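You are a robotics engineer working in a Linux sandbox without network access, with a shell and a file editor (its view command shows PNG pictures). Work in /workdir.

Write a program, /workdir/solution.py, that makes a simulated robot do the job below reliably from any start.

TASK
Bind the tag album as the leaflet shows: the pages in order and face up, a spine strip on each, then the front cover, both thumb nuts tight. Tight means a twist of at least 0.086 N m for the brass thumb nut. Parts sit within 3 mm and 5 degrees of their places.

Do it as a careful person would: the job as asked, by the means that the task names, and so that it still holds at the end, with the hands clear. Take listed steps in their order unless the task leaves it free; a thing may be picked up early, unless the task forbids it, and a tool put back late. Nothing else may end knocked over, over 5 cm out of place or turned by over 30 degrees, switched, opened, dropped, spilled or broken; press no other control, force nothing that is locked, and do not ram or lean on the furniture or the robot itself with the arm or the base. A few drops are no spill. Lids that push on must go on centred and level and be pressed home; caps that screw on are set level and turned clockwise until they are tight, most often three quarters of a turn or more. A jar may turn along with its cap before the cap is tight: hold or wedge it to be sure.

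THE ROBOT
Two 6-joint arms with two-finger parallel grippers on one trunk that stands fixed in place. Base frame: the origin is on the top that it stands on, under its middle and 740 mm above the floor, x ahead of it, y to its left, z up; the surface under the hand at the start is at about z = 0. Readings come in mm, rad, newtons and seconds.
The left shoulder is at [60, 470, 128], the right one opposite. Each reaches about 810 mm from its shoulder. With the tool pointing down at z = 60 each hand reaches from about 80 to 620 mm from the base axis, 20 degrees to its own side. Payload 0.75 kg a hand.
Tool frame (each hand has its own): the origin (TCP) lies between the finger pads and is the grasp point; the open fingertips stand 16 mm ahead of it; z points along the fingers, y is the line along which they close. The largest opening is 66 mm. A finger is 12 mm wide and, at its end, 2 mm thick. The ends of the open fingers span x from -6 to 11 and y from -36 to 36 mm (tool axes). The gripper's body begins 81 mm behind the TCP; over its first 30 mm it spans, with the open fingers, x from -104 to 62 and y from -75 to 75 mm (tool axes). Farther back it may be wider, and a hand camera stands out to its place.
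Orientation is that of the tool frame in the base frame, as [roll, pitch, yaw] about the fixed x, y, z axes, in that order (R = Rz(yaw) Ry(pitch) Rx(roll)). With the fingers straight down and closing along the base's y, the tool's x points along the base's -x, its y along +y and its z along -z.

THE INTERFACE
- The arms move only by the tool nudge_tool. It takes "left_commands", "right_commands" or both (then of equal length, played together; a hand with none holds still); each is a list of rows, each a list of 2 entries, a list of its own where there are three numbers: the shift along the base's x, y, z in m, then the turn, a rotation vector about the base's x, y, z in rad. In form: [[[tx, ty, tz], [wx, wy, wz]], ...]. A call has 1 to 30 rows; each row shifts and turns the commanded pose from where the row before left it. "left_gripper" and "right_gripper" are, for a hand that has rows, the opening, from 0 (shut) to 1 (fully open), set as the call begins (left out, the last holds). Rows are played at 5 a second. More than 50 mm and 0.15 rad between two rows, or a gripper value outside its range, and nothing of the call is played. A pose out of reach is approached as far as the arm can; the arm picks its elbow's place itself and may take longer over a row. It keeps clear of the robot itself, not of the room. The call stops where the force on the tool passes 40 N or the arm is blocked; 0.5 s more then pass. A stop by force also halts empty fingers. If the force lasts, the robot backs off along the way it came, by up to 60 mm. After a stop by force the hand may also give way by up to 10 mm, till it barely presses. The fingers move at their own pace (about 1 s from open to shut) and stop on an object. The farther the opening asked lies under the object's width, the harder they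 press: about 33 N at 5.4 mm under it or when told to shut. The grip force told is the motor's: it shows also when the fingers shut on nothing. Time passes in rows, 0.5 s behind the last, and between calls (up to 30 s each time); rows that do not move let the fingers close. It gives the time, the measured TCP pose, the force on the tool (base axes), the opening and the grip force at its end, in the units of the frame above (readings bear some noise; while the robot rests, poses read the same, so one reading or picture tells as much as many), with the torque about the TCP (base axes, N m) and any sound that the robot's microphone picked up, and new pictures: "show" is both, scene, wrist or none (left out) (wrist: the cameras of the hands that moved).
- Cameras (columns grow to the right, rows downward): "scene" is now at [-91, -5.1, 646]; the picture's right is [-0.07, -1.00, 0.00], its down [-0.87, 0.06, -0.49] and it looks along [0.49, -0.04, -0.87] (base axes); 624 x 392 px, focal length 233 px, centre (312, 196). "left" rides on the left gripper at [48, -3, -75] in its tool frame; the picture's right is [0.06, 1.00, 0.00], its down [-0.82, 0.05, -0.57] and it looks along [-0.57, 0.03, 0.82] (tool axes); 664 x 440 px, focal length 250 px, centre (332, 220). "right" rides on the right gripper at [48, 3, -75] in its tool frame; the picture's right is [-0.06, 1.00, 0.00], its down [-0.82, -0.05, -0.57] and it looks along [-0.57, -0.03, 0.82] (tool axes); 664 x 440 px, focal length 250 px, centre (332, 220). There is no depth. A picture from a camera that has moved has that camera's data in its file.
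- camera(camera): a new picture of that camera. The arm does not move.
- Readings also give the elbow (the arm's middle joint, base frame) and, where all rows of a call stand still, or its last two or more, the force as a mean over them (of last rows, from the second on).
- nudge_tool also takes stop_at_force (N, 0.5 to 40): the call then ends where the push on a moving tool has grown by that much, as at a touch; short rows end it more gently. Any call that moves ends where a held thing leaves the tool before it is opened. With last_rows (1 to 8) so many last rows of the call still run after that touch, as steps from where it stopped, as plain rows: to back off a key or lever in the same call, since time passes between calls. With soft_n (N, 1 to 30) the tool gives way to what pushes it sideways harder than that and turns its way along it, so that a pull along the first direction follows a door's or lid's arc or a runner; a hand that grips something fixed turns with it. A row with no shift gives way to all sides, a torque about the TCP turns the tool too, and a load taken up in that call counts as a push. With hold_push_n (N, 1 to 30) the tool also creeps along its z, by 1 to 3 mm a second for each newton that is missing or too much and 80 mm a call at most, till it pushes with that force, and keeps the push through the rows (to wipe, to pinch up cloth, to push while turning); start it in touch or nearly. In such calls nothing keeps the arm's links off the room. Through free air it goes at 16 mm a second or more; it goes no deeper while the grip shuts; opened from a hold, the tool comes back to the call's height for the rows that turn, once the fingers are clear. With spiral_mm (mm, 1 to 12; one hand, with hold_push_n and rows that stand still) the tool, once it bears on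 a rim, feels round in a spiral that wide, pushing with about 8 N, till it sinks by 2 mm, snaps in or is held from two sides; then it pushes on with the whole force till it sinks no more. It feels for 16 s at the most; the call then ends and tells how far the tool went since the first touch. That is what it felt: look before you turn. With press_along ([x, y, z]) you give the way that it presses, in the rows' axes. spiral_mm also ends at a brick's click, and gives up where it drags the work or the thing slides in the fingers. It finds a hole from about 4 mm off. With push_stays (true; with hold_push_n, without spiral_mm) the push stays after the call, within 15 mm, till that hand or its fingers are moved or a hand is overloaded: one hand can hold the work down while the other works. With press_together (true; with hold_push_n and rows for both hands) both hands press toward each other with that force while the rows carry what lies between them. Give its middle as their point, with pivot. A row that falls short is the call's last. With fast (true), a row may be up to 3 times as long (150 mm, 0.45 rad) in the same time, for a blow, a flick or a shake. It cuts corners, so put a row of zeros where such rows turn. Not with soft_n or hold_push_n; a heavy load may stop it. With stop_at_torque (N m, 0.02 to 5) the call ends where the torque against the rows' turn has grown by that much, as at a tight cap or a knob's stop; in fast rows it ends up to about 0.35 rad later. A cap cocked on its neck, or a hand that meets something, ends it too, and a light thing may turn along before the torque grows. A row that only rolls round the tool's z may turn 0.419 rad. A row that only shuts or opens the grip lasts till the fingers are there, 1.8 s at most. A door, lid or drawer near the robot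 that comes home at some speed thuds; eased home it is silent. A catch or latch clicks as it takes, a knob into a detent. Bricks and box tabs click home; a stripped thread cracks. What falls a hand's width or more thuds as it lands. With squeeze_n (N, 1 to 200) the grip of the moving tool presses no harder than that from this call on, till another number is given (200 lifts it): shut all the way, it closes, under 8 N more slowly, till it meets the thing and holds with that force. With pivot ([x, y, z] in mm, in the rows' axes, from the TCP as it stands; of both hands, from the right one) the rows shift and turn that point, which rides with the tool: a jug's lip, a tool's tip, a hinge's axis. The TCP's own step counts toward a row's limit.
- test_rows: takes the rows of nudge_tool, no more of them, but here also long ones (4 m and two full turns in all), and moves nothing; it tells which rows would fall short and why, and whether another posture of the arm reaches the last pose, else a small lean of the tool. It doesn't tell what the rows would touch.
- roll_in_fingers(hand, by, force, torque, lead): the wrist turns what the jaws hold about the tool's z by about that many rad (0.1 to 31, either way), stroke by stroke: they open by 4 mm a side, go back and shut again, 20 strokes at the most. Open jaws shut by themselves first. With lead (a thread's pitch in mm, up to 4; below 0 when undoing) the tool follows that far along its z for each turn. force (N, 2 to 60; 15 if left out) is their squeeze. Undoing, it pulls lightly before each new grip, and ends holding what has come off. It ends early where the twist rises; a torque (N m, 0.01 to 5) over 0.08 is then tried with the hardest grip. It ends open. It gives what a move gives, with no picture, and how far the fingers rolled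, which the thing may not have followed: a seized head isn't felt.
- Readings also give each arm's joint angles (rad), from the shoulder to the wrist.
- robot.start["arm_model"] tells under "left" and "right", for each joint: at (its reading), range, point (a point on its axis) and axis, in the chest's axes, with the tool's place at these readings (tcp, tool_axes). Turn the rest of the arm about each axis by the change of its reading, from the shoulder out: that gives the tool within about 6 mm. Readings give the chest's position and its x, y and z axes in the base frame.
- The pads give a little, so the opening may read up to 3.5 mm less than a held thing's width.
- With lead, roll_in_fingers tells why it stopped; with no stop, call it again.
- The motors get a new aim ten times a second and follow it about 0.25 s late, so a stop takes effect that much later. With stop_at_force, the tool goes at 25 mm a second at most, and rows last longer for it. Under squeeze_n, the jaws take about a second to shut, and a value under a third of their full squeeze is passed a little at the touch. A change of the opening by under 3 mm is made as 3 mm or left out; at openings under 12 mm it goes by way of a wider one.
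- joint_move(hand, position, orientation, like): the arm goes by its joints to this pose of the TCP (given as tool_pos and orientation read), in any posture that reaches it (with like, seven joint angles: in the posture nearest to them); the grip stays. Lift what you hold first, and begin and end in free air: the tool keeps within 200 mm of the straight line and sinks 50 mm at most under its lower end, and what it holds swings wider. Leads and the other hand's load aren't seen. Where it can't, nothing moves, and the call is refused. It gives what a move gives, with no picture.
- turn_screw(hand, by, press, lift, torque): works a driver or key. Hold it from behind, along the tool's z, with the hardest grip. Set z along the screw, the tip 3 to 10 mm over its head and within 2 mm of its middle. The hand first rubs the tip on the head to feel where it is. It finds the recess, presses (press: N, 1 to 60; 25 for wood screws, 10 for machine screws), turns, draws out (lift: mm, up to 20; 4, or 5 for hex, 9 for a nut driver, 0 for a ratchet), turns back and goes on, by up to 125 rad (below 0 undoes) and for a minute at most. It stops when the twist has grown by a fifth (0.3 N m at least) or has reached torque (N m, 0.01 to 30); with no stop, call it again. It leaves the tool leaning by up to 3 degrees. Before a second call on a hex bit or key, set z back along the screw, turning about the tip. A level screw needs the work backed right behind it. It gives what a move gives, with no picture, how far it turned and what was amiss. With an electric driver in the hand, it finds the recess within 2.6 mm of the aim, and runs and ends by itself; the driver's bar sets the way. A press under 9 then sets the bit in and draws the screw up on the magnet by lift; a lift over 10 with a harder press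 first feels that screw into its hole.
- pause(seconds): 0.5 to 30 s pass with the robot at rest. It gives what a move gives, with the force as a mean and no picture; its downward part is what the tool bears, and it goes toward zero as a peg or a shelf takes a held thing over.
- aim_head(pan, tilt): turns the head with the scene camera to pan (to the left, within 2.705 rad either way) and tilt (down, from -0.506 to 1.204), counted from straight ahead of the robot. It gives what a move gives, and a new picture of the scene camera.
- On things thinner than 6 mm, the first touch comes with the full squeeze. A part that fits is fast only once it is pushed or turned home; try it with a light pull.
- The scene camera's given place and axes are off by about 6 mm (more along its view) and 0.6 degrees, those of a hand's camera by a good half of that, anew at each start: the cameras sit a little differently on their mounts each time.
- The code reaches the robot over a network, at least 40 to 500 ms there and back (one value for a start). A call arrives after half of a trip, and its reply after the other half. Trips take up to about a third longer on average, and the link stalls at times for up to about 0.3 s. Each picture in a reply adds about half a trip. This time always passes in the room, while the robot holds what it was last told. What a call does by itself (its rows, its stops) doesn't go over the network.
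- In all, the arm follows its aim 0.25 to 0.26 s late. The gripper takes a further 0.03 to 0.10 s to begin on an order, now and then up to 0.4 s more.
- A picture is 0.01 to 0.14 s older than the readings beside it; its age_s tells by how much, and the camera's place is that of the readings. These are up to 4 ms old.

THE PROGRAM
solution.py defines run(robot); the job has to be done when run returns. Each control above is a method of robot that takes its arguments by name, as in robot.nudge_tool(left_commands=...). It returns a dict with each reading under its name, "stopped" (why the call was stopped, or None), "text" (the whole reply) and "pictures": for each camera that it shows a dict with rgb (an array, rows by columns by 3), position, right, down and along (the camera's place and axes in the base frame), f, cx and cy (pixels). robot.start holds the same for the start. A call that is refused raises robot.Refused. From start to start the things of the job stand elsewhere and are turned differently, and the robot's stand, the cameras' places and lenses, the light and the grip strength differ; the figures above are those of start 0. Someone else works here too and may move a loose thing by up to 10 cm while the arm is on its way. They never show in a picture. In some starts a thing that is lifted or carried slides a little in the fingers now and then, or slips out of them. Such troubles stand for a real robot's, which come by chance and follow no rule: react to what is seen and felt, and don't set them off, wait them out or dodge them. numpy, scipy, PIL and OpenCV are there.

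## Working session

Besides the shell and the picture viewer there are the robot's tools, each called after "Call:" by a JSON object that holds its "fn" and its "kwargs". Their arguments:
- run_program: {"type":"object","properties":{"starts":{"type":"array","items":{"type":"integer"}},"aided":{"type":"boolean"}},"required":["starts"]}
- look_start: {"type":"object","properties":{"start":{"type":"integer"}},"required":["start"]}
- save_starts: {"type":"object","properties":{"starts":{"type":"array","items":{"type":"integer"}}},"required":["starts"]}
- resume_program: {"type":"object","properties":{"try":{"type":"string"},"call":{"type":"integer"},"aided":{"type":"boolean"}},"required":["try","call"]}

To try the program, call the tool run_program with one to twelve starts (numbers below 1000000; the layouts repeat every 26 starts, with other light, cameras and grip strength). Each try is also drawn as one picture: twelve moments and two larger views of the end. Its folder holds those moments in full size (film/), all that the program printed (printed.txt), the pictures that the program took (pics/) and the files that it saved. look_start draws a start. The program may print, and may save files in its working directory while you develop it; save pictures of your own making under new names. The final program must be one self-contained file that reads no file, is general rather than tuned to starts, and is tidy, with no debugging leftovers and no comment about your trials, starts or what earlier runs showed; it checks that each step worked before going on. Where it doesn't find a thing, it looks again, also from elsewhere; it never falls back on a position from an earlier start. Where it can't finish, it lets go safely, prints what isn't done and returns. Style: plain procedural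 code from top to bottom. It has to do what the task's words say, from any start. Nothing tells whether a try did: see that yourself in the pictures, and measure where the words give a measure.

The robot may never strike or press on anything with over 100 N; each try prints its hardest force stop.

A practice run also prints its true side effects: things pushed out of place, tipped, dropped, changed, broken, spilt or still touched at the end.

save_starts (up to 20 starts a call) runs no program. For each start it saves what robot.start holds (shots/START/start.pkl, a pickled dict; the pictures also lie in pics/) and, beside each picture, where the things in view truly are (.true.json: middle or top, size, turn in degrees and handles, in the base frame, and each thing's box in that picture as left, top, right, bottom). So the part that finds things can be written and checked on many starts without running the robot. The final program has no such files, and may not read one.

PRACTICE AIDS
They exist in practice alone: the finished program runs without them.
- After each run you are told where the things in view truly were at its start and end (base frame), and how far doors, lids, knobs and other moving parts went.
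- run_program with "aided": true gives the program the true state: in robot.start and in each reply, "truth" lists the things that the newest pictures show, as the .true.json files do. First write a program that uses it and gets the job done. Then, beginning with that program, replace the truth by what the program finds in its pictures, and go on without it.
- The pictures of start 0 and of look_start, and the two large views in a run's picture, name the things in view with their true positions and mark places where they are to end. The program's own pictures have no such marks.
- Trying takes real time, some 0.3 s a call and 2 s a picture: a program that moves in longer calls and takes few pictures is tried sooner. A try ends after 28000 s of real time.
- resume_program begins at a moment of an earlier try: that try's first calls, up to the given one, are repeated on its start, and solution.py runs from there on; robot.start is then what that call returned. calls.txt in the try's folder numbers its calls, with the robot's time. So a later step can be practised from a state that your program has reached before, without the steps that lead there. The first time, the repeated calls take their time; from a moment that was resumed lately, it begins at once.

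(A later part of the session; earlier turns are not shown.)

View /workdir/runs/068_start118/film.png

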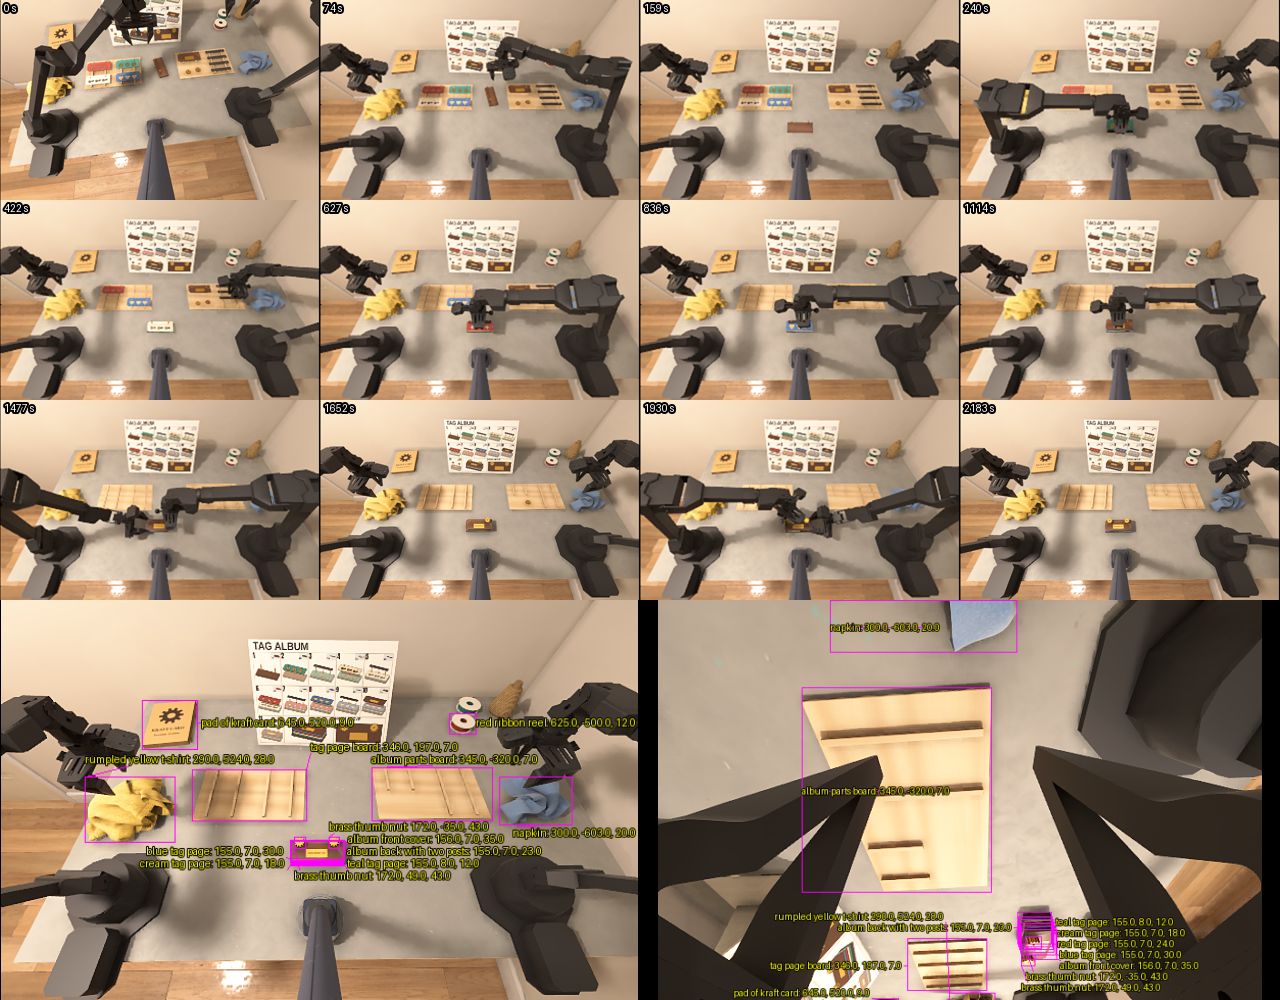

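```bash
cd /workdir && md5sum solution.py && grep -n "had to be laid better\|not between the fingers\|not where they were\|not where it was" solution.py && cat v.py && ls runs/068_start118/pics | wc -l
```

```text
5c77a4b44eb2d94d064c61905e69cdb4  solution.py
969:        raise Trouble(f"the {kind} is not between the fingers")
1092:    raise Trouble(f"the {kind} had to be laid better")
1185:    """Looks for the album if it is not where it was, and brings it back if it has been moved."""
1217:            raise Trouble("the posts are not where they were")
1293:            raise Trouble("the post is not where it was")
1330:        raise Trouble("the album's end is not where it was")
1347:        raise Trouble("the album is not between the fingers")
1383:        raise Trouble("the nut is not between the fingers")
import sys,glob,cv2,numpy as np
d=sorted(glob.glob(f'/workdir/runs/*{sys.argv[1]}*'))[-1]
ims=[]
for n in sys.argv[2].split(','):
    for f in sorted(glob.glob(f'{d}/pics/{n}_*.png' if '_' not in n else f'{d}/pics/{n}.png')):
        im=cv2.imread(f);im=cv2.copyMakeBorder(im,0,440-im.shape[0],0,664-im.shape[1],0)
        cv2.putText(im,f.split('/')[-1],(3,14),0,.5,(255,255,0));ims.append(im)
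cols=int(sys.argv[3]) if len(sys.argv)>3 else 2
while len(ims)%cols: ims.append(ims[0]*0)
cv2.imwrite('/workdir/pics/m.png',np.vstack([np.hstack(ims[i:i+cols]) for i in range(0,len(ims),cols)]))
336
```

```bash
cd /workdir && sed -n 1060,1095p solution.py; sed -n 1200,1220p solution.py; sed -n 1280,1295p solution.py; sed -n 1370,1390p solution.py; cat > sheet.py <<'E'
import sys,glob,cv2,numpy as np
d=sorted(glob.glob(f'/workdir/runs/*{sys.argv[1]}*'))[-1]
pat=sys.argv[2]
fs=sorted(glob.glob(f'{d}/pics/*_{pat}.png'))
a,b=int(sys.argv[3]),int(sys.argv[4])
fs=[f for f in fs if a<=int(f.split('/')[-1].split('_')[0])<=b]
ims=[]
for f in fs:
    im=cv2.imread(f)
    if 'scene' in f:
        im=im[90:330,150:470]
    else:
        im=cv2.resize(im,(320,212),interpolation=cv2.INTER_AREA)
    im=cv2.copyMakeBorder(im,0,240-im.shape[0],0,320-im.shape[1],0)
    cv2.putText(im,f.split('/')[-1],(3,14),0,.5,(255,255,0));ims.append(im)
cols=5
while len(ims)%cols: ims.append(ims[0]*0)
cv2.imwrite(sys.argv[5],np.vstack([np.hstack(ims[i:i+cols]) for i in range(0,len(ims),cols)]))
print(len(fs))
E
python3 sheet.py 068_start118 scene 0 999 pics/s118.png; python3 sheet.py 067_start111 scene 0 999 pics/s111.png;  python3 sheet.py 067_start108 scene 0 999 pics/s108.png; python3 sheet.py 067_start112 scene 0 999 pics/s112.png; python3 sheet.py 066_start106 scene 0 999 pics/s106.png
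```

```text
    """Rolls a nut onto its rim and on to its other face. Each grip turns it far enough to topple."""
    def leaning(lean, height):
        middle = lying(*pose[:2, 3], height, yaw_of(pose)) @ pointing_down(0, 0, 0, np.pi * (arm.side < 0))
        return middle @ frame(turn=(0, lean * DEG, 0)) @ frame((0, 0, 2) - TIPS)

    for before, after in ((5, 12), (13, 7)):  # the height of its middle
        go(arm, leaning(0, 50), leaning(-20, 45), leaning(-40, 38), pace=15)
        descend(arm, leaning(-40, before), TIPS, within=1.5)
        set_grip(arm, 0, squeeze=18)
        go(arm, leaning(-40, 40), leaning(-20, 40), leaning(36, 40), pace=15)
        descend(arm, leaning(36, after), TIPS, within=2, gate=0)
        release(arm)
        set_grip(arm, FULL_OPENING)


def take(kind):
    """Finds a part, puts it right if it lies badly, and lifts it. Gives the arm and how it is held."""
    arm, pose = find(kind)
    view, is_page = hand_view(arm), job.shapes[kind].symmetry == 1
    hemmed_in, job.hemmed_in = job.hemmed_in, None
    collar_up = kind == "nut" and is_collar_up(view, pose)
    wrong_way = is_page and np.sin(yaw_of(pose)) > 0
    if hemmed_in is not None and apart(hemmed_in, pose) < 15:
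        draw_clear(arm, kind, pose, view)
    elif is_page and is_face_down(view, pose):
        turn_over(arm, kind, pose)
    elif collar_up and apart(pose, open_spot(arm, kind)) < 25:
        roll_over(arm, handy(arm, kind, pose))
    elif collar_up or wrong_way or is_awkward(arm, kind, pose) or is_stray_strip(kind, pose):
        lay_aside(arm, kind, pose if is_page else handy(arm, kind, pose))
    else:
        return arm, pick(arm, kind, handy(arm, kind, pose))
    raise Trouble(f"the {kind} had to be laid better")


def clear_hands():

# ---------------------------------------------------------------- pages, strips and cover

def bind(kind, level):
    """Takes a plate, brings its holes down over the posts and lets it go just above the stack."""
    def over(bottom, aside=(0, 0)):
        return job.album @ shift(*aside, bottom - LAYER * level) @ seat(kind, level) @ inverse(held)

    arm, held = take(kind)
    job.places[kind].insert(0, job.album @ seat(kind, level))
    aside = (-18 * arm.side, -15) if kind == "strip" else (-10 * arm.side, -22)
    travel(arm, over(POST_HEIGHT + 26, aside))
    for _ in range(4):
        descend(arm, over(POST_HEIGHT + 12, aside), within=1.5, gate=3)
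        held, view = look_in_hand(arm, kind, held)
        album, seen = fit_posts(view, job.album, 5)
        if not posts_seen(seen):
            raise Trouble("the posts are not where they were")
        job.album = album
        middle = holes_of(kind, held @ shift(z=-LAYER)).mean(axis=0)
        go(arm, over(POST_HEIGHT + 14), pace=8)
    """Takes a thumb nut and stands it on the end of a post."""
    def over(height, aside=0):
        foot = job.album @ pointing_down(POSTS[post, 0] + aside, POSTS[post, 1], height, np.pi * (arm.side < 0))
        return foot @ frame(-carry(held, (0, 0, -NUT_HEIGHT)))

    arm, held = take("nut")
    job.places["nut"].insert(0, job.album @ shift(*POSTS[post], COVER_TOP + NUT_HEIGHT))
    travel(arm, over(POST_HEIGHT + 26, 25 * arm.side))
    for _ in range(6):
        descend(arm, over(POST_HEIGHT + 10, 25 * arm.side), within=1.5, gate=3)
        held, view = look_in_hand(arm, "nut", held)
        album, seen = fit_posts(view, job.album, 5, bare=[post])
        if seen.max() < 0.5:
            raise Trouble("the post is not where it was")
        job.album = album
        go(arm, over(POST_HEIGHT + 14), pace=8)
            descend(arm, goal, point, within=1.5, gate=16)
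            continue
        start = tool(arm)
        for _ in range(5):
            miss = miss_at(arm, goal, point)
            if length(miss[:2]) < 1.4 and abs(miss[2]) < 1.4 and abs(miss[5]) < 4 * DEG:
                break
            step_down(arm, miss, point, -0.7 * miss[2] * (abs(miss[2]) > 1), 1.0)
        if apart(start, tool(arm)) < 4:
            break
    relax(arm)
    set_grip(arm, 0)
    if not grips(arm, "nut"):
        raise Trouble("the nut is not between the fingers")
    return nut


def tighten(post):
    """Screws a nut down, stroke by stroke, while the other hand holds the album."""
    arm, holder = job.arms[post], job.arms[1 - post]
    hold_album(holder)
11
11
10
10
10
```

View /workdir/pics/s118.png

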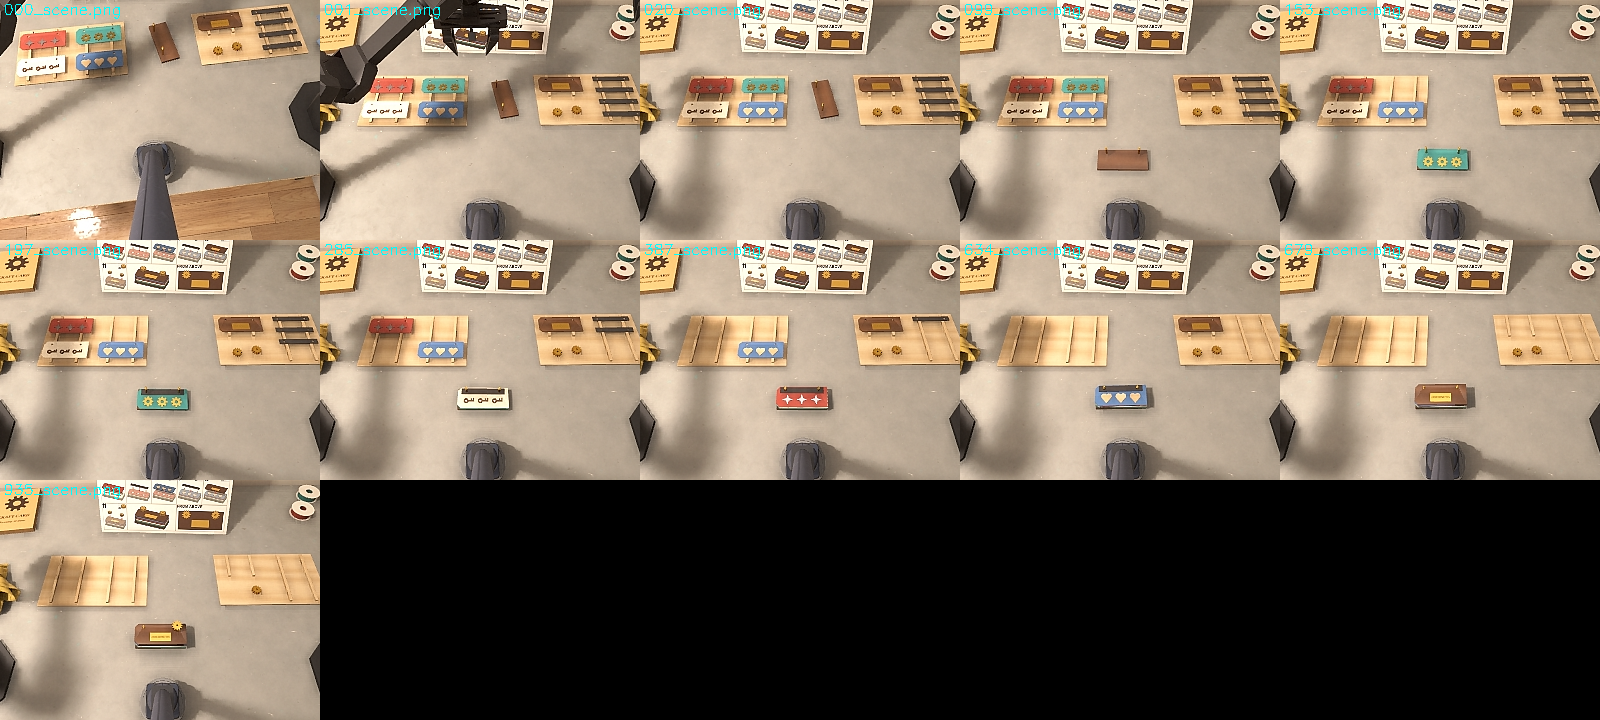

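```bash
cd /workdir && for d in 068_start118 067_start111 067_start108 067_start112 066_start106; do echo == $d; ls runs/$d/pics | grep png | tr '\n' ' ' | sed 's/.png//g; s/_right/r/g; s/_left/l/g; s/_scene/S/g'; echo; done
```

```text
== 068_start118
000l 000r 000S 001S 012l 017r 020S 023r 026r 028r 031r 033r 036r 039r 065r 069r 073r 076r 080r 085l 088l 090l 093l 095l 099S 1001l 1007l 1011l 1017l 101l 1024l 102l 1032l 1035l 1041l 1048l 1056l 1058l 1065l 1074l 1077l 1085l 1093l 1101l 1104l 1110l 1117l 1125l 1133l 1140l 1148l 1155l 1164l 1181l 120l 133l 149l 153S 156r 157r 174r 184r 193r 197S 200l 201l 218l 229l 237l 241r 243r 244r 259r 274r 282r 285S 287l 288l 305l 321l 330l 334r 336r 337r 353r 367r 374r 384r 387S 390l 391l 406l 418l 426l 431r 433r 434r 450r 465r 472r 480r 489r 502r 505r 513r 521r 529r 530r 556l 558l 562r 563r 583r 597r 603r 615r 623r 631r 634S 636r 637r 652r 661r 667r 676r 679S 681r 682r 704r 723r 730l 736r 748r 756r 764r 770r 777r 787r 790r 796r 804r 812r 820r 823r 829r 832r 838r 841r 847r 856r 864r 872r 879r 882r 889r 897r 900r 906r 914r 931r 933r 935S 937r 938r 952r 975r 982r 990l 
== 067_start111
000l 000r 000S 001S 012l 017r 020S 023l 027l 029l 032l 035l 037l 040l 064l 066l 069l 071l 074l 081r 083r 086r 088r 090r 094S 096l 097l 1005l 1014l 1020l 1028l 1047l 1050l 1052l 114l 132l 141l 143S 145r 147r 148r 165r 177r 184r 188S 190l 191l 207l 221l 229l 233r 235r 236r 254r 265r 273r 276S 278l 279l 295l 306l 314l 324l 329r 331r 332r 347r 361r 369r 373S 375l 376l 391l 403l 409l 413r 416r 417r 431r 440r 448r 451S 453r 454r 470r 482r 487r 495r 498S 500r 501r 521l 523l 527r 529r 530r 547r 559r 566l 573r 585r 591r 600r 612r 623r 632r 640r 648r 651r 657r 667r 675r 684r 694r 702r 709r 716r 727r 735r 744r 750r 760r 766r 780r 782r 784S 786r 787r 808r 826r 834r 841l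 851l 857l 860l 867l 871l 877l 880l 886l 894l 897l 903l 908l 914l 917l 923l 931l 940l 947l 955l 963l 971l 980l 989l 997l 
== 067_start108
000l 000r 000S 001S 011l 016r 019S 022r 025r 027r 030r 032r 035r 037r 064r 067r 069r 072r 074r 080l 082l 085l 087l 089l 094S 096l 097l 1004l 1007l 1013l 1022l 1025l 1031l 1039l 1049l 1052l 1058l 1066l 1075l 1084l 1101l 114l 125l 133l 143l 147S 149r 150r 167r 180r 188r 192S 194l 196l 197l 212l 224l 231l 235r 237r 238r 255r 268l 270l 272l 276r 277r 294r 306r 313r 317S 319l 320l 337l 348l 355l 360r 362r 363r 379r 394l 396l 398l 402r 403r 419r 433r 439r 443S 445l 446l 461l 473l 480l 484r 486r 488r 489r 507r 522r 533r 541r 544S 546r 547r 562r 574r 582r 585S 587r 588r 605r 621r 628l 634r 646r 653r 661r 670r 679r 688r 697r 706r 714r 722r 731r 739r 747r 751r 757r 760r 767r 775r 778r 784r 792r 800r 808r 811r 818r 835r 837r 839r 840r 858r 877r 884r 891l 902l 908l 917l 920l 926l 935l 942l 951l 959l 967l 976l 984l 987l 995l 
== 067_start112
000l 000r 000S 001S 012l 017r 020S 023r 026r 028r 031r 033r 036r 039r 067r 069r 071r 074r 076r 083l 086l 088l 090l 093l 097S 099l 1002l 1005l 100l 1011l 1021l 1025l 1031l 1033l 1039l 1047l 1055l 1064l 1071l 1077l 1094l 119l 136l 145l 148S 150r 151r 168r 177r 186r 189S 192l 193l 210l 225l 234l 238r 240r 242r 258r 269r 277r 280S 283l 286l 287l 303l 314l 321l 325r 327r 328r 344r 357r 364r 372r 376S 378l 379l 395l 406l 414l 418r 421r 422r 437r 451r 457r 469r 478r 487r 490S 492r 493r 512r 523r 528r 531S 534r 537r 538r 557r 577r 593r 595r 601l 607r 620r 626r 634r 643r 647r 653r 662r 667r 673r 684r 688r 694r 702r 711r 719r 722r 728r 731r 738r 746r 750r 756r 765r 774r 778r 784r 788r 794r 810r 812r 814r 815r 836r 859r 879r 885r 893l 902l 908l 916l 925l 927l 933l 941l 944l 951l 958l 966l 969l 976l 984l 993l 
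== 066_start106
000l 000r 000S 001S 012l 017r 020S 023l 026l 028l 031l 033l 036l 039l 071l 074l 078l 081l 085l 091r 094r 096r 099r 1001l 1009l 1015l 101r 1021l 1032l 1048l 105S 108l 109l 128l 140l 151l 154S 156r 158r 159r 176r 191r 198r 202S 205l 206l 222l 231l 240l 249l 253r 255r 256r 273r 285r 293r 296S 298l 299l 315l 329l 337l 340r 342r 344r 345r 362r 373r 381r 384S 386l 387l 403l 414l 422l 426r 429r 430r 446r 458r 464r 467S 469r 471r 472r 488r 500r 505r 508S 510r 512r 513r 528r 542r 549l 555r 568r 574r 582r 585r 592r 598r 604r 612r 616r 622r 625r 631r 634r 641r 645r 651r 654r 660r 663r 670r 673r 679r 683r 689r 697r 701r 707r 711r 717r 720r 726r 735r 738r 744r 748r 754r 771r 773r 775r 776r 797r 814r 821r 826l 828l 834r 842l 854l 860l 869l 878l 887l 892l 898l 906l 914l 922l 930l 938l 944l 950l 957l 964l 967l 973l 982l 991l 997l 
```

```bash
cd /workdir && python3 sheet.py 068_start118 '[lr]*' 426 634 pics/a.png; python3 sheet.py 067_start108 '[lr]*' 231 313 pics/b.png;  python3 sheet.py 067_start108 '[lr]*' 355 440 pics/b2.png; python3 sheet.py 067_start111 '[lr]*' 498 612 pics/c.png; python3 sheet.py 067_start112 '[lr]*' 530 634 pics/d.png; python3 sheet.py 066_start106 '[lr]*' 771 860 pics/e.png
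python3 - <<'E'
import cv2,numpy as np
r=lambda n:cv2.imread(f'/workdir/pics/{n}.png')
cv2.imwrite('/workdir/pics/m1.png',np.vstack([r('b'),r('b2')]))
cv2.imwrite('/workdir/pics/m2.png',np.vstack([r('c'),r('d')]))
E
```

```text
25
13
13
15
12
13
```

View /workdir/pics/a.png

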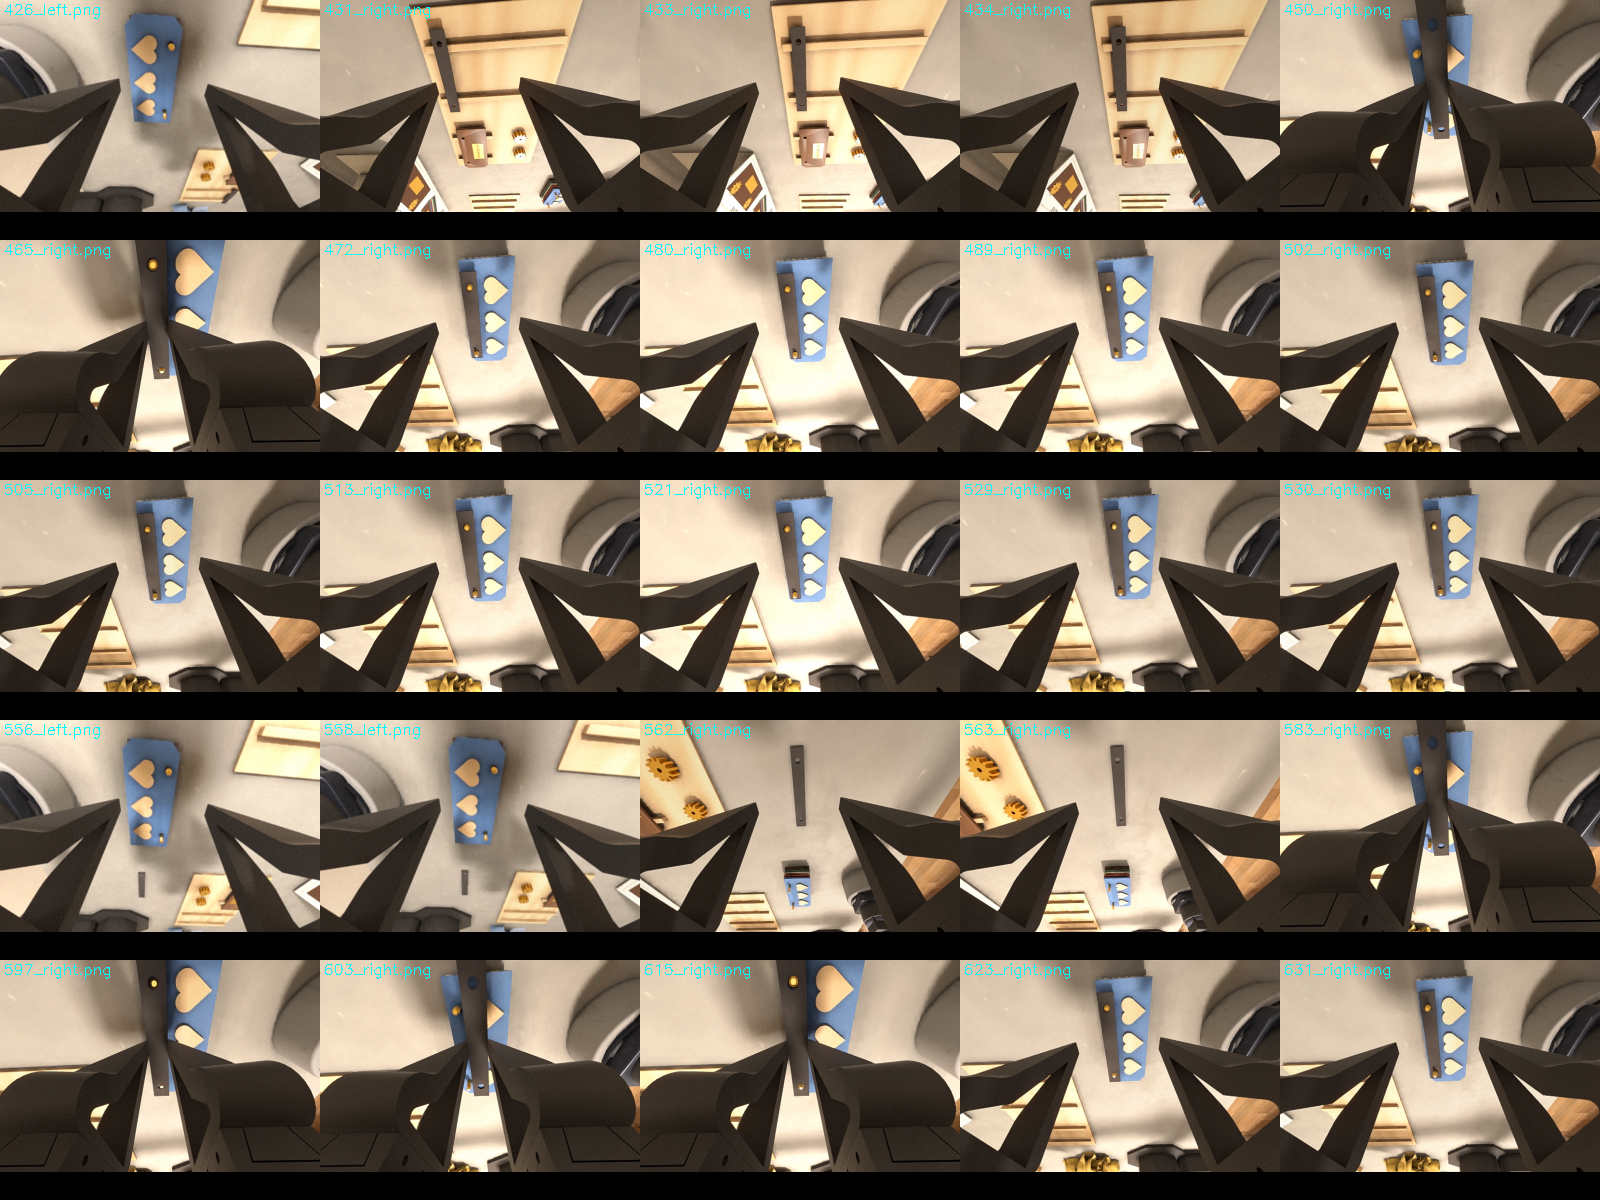

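View /workdir/pics/m1.png

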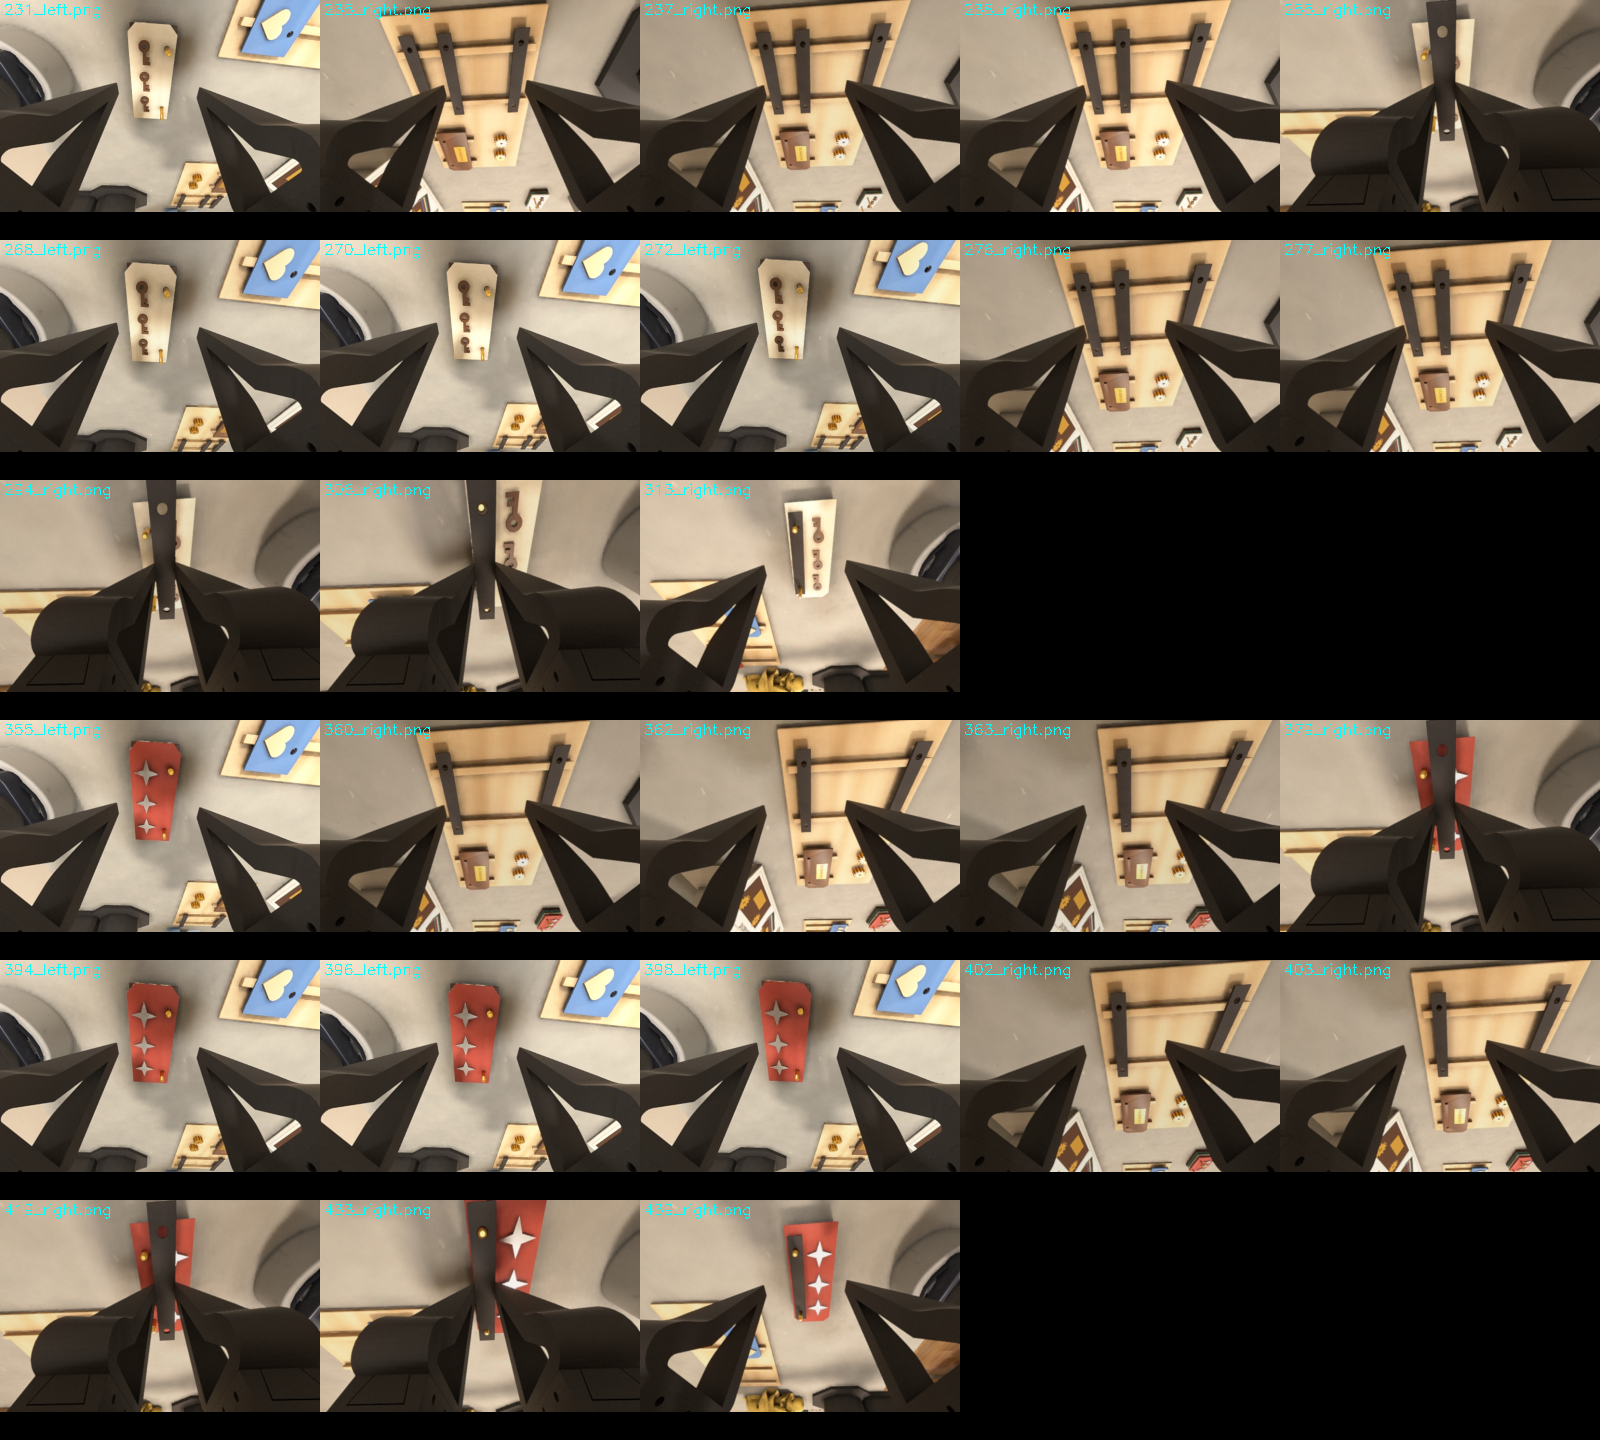

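View /workdir/pics/m2.png

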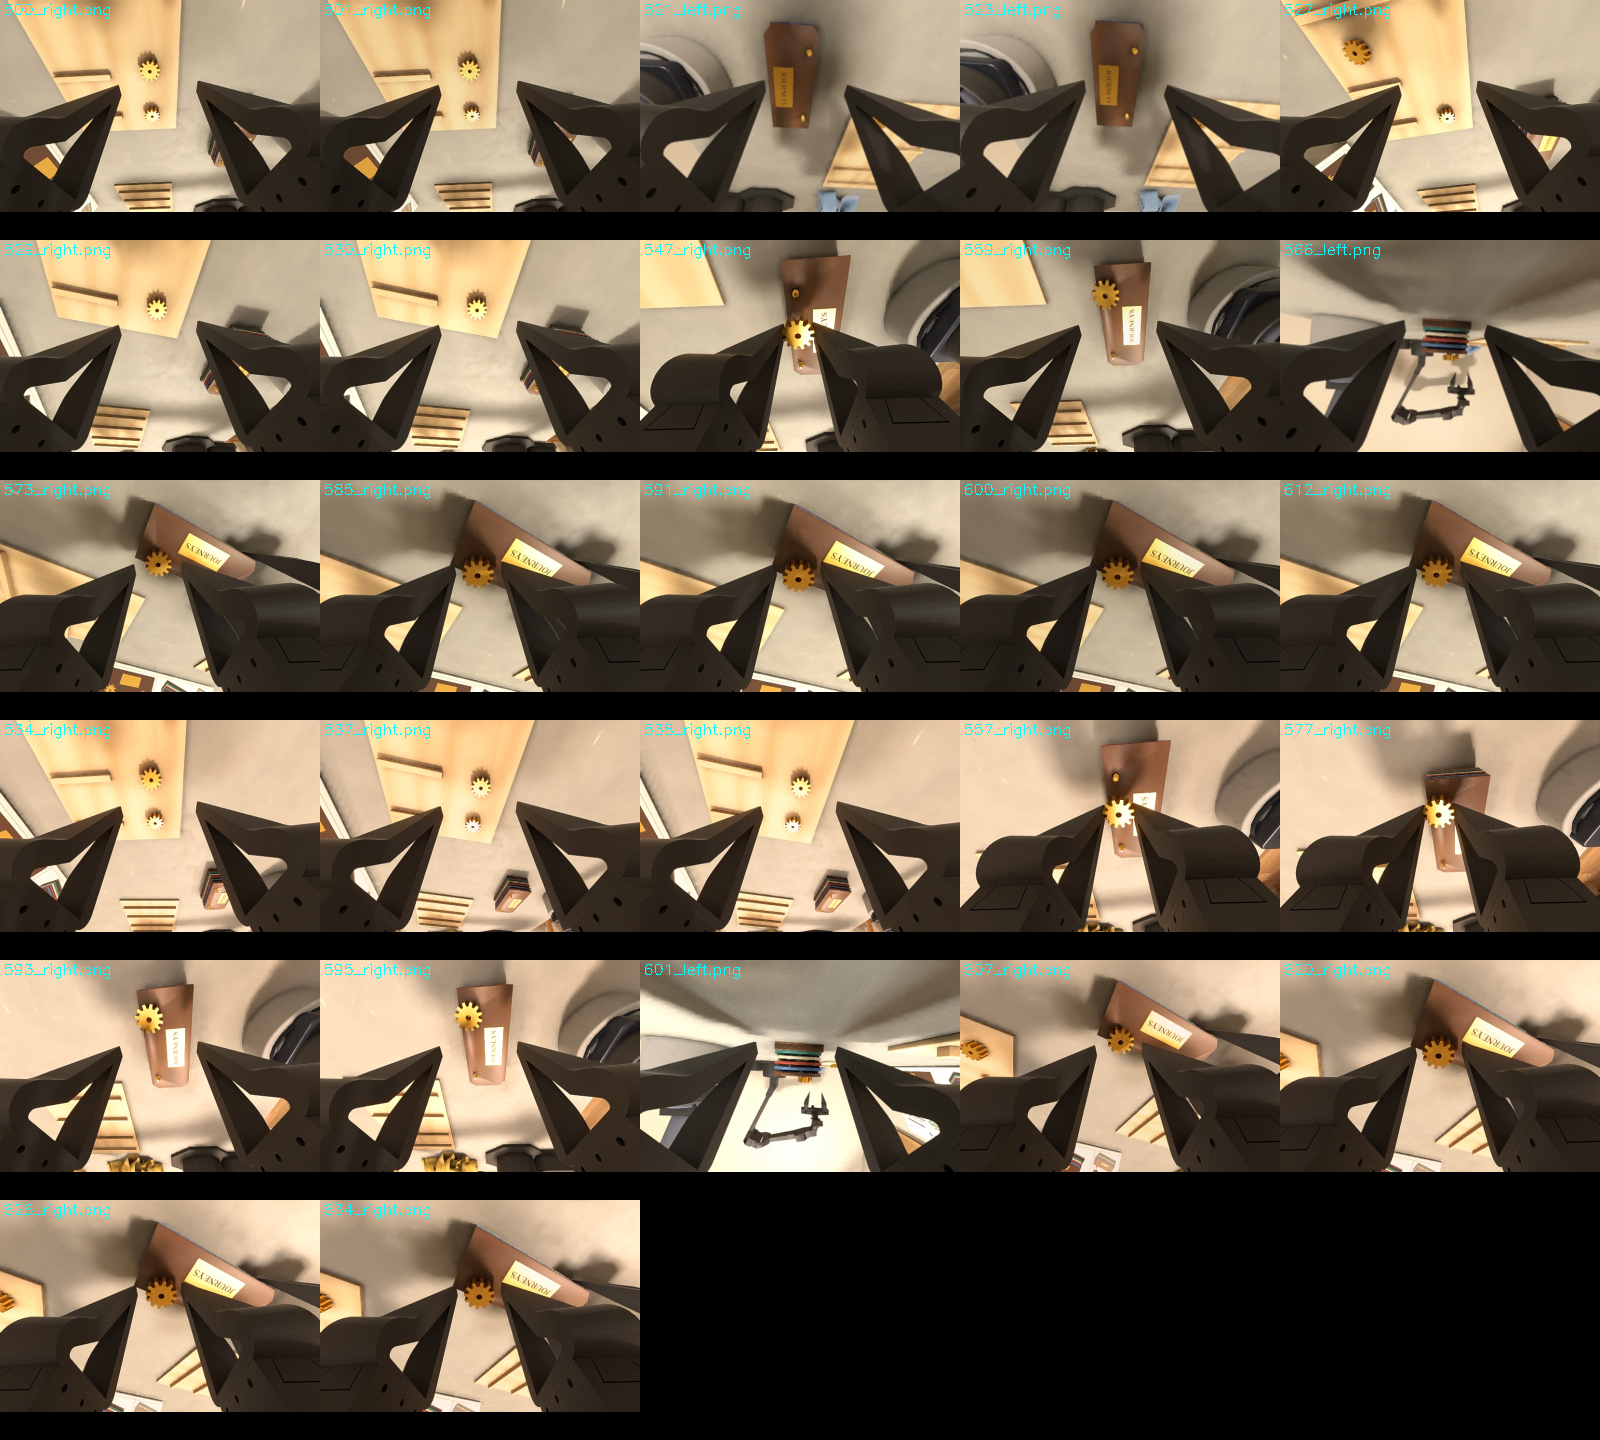

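View /workdir/pics/e.png

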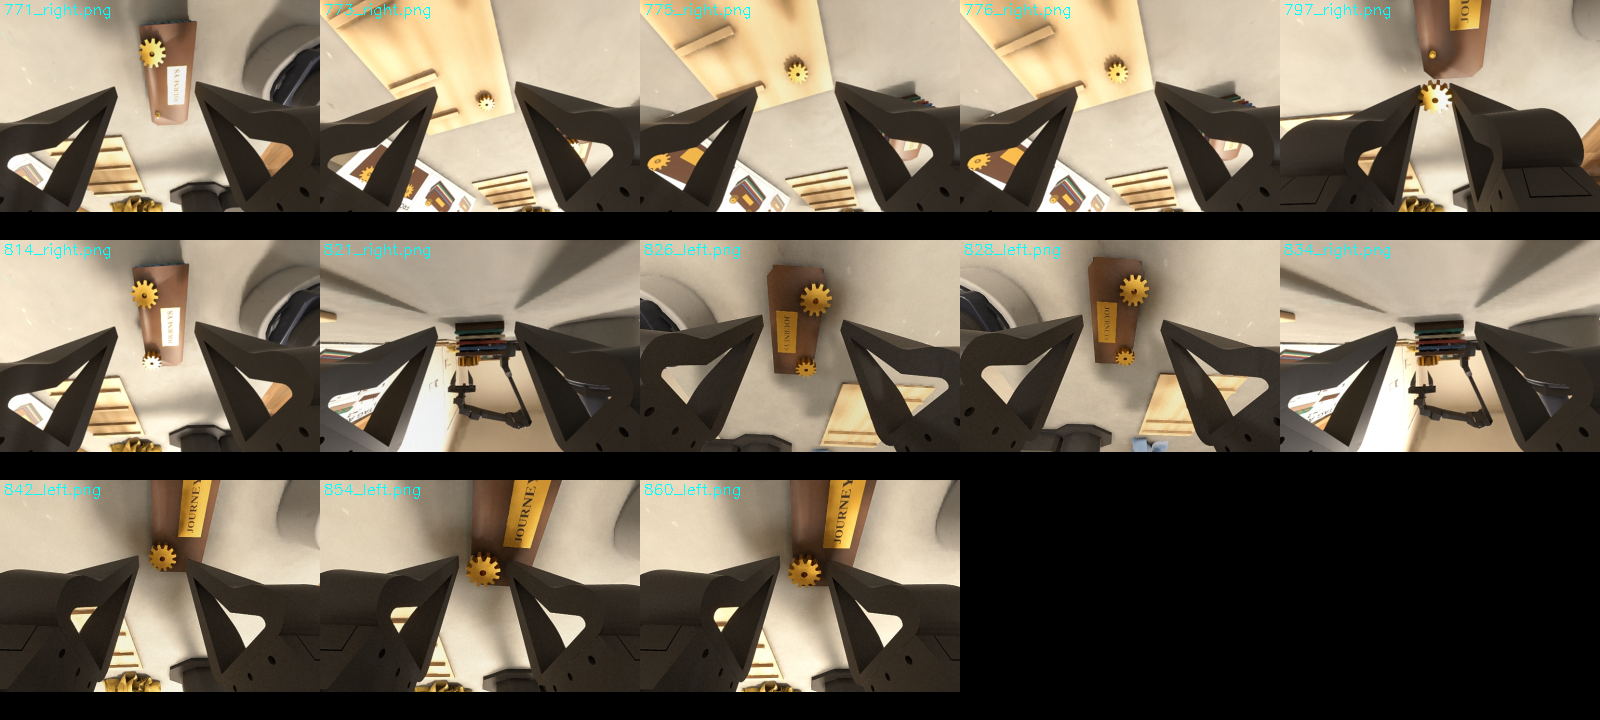

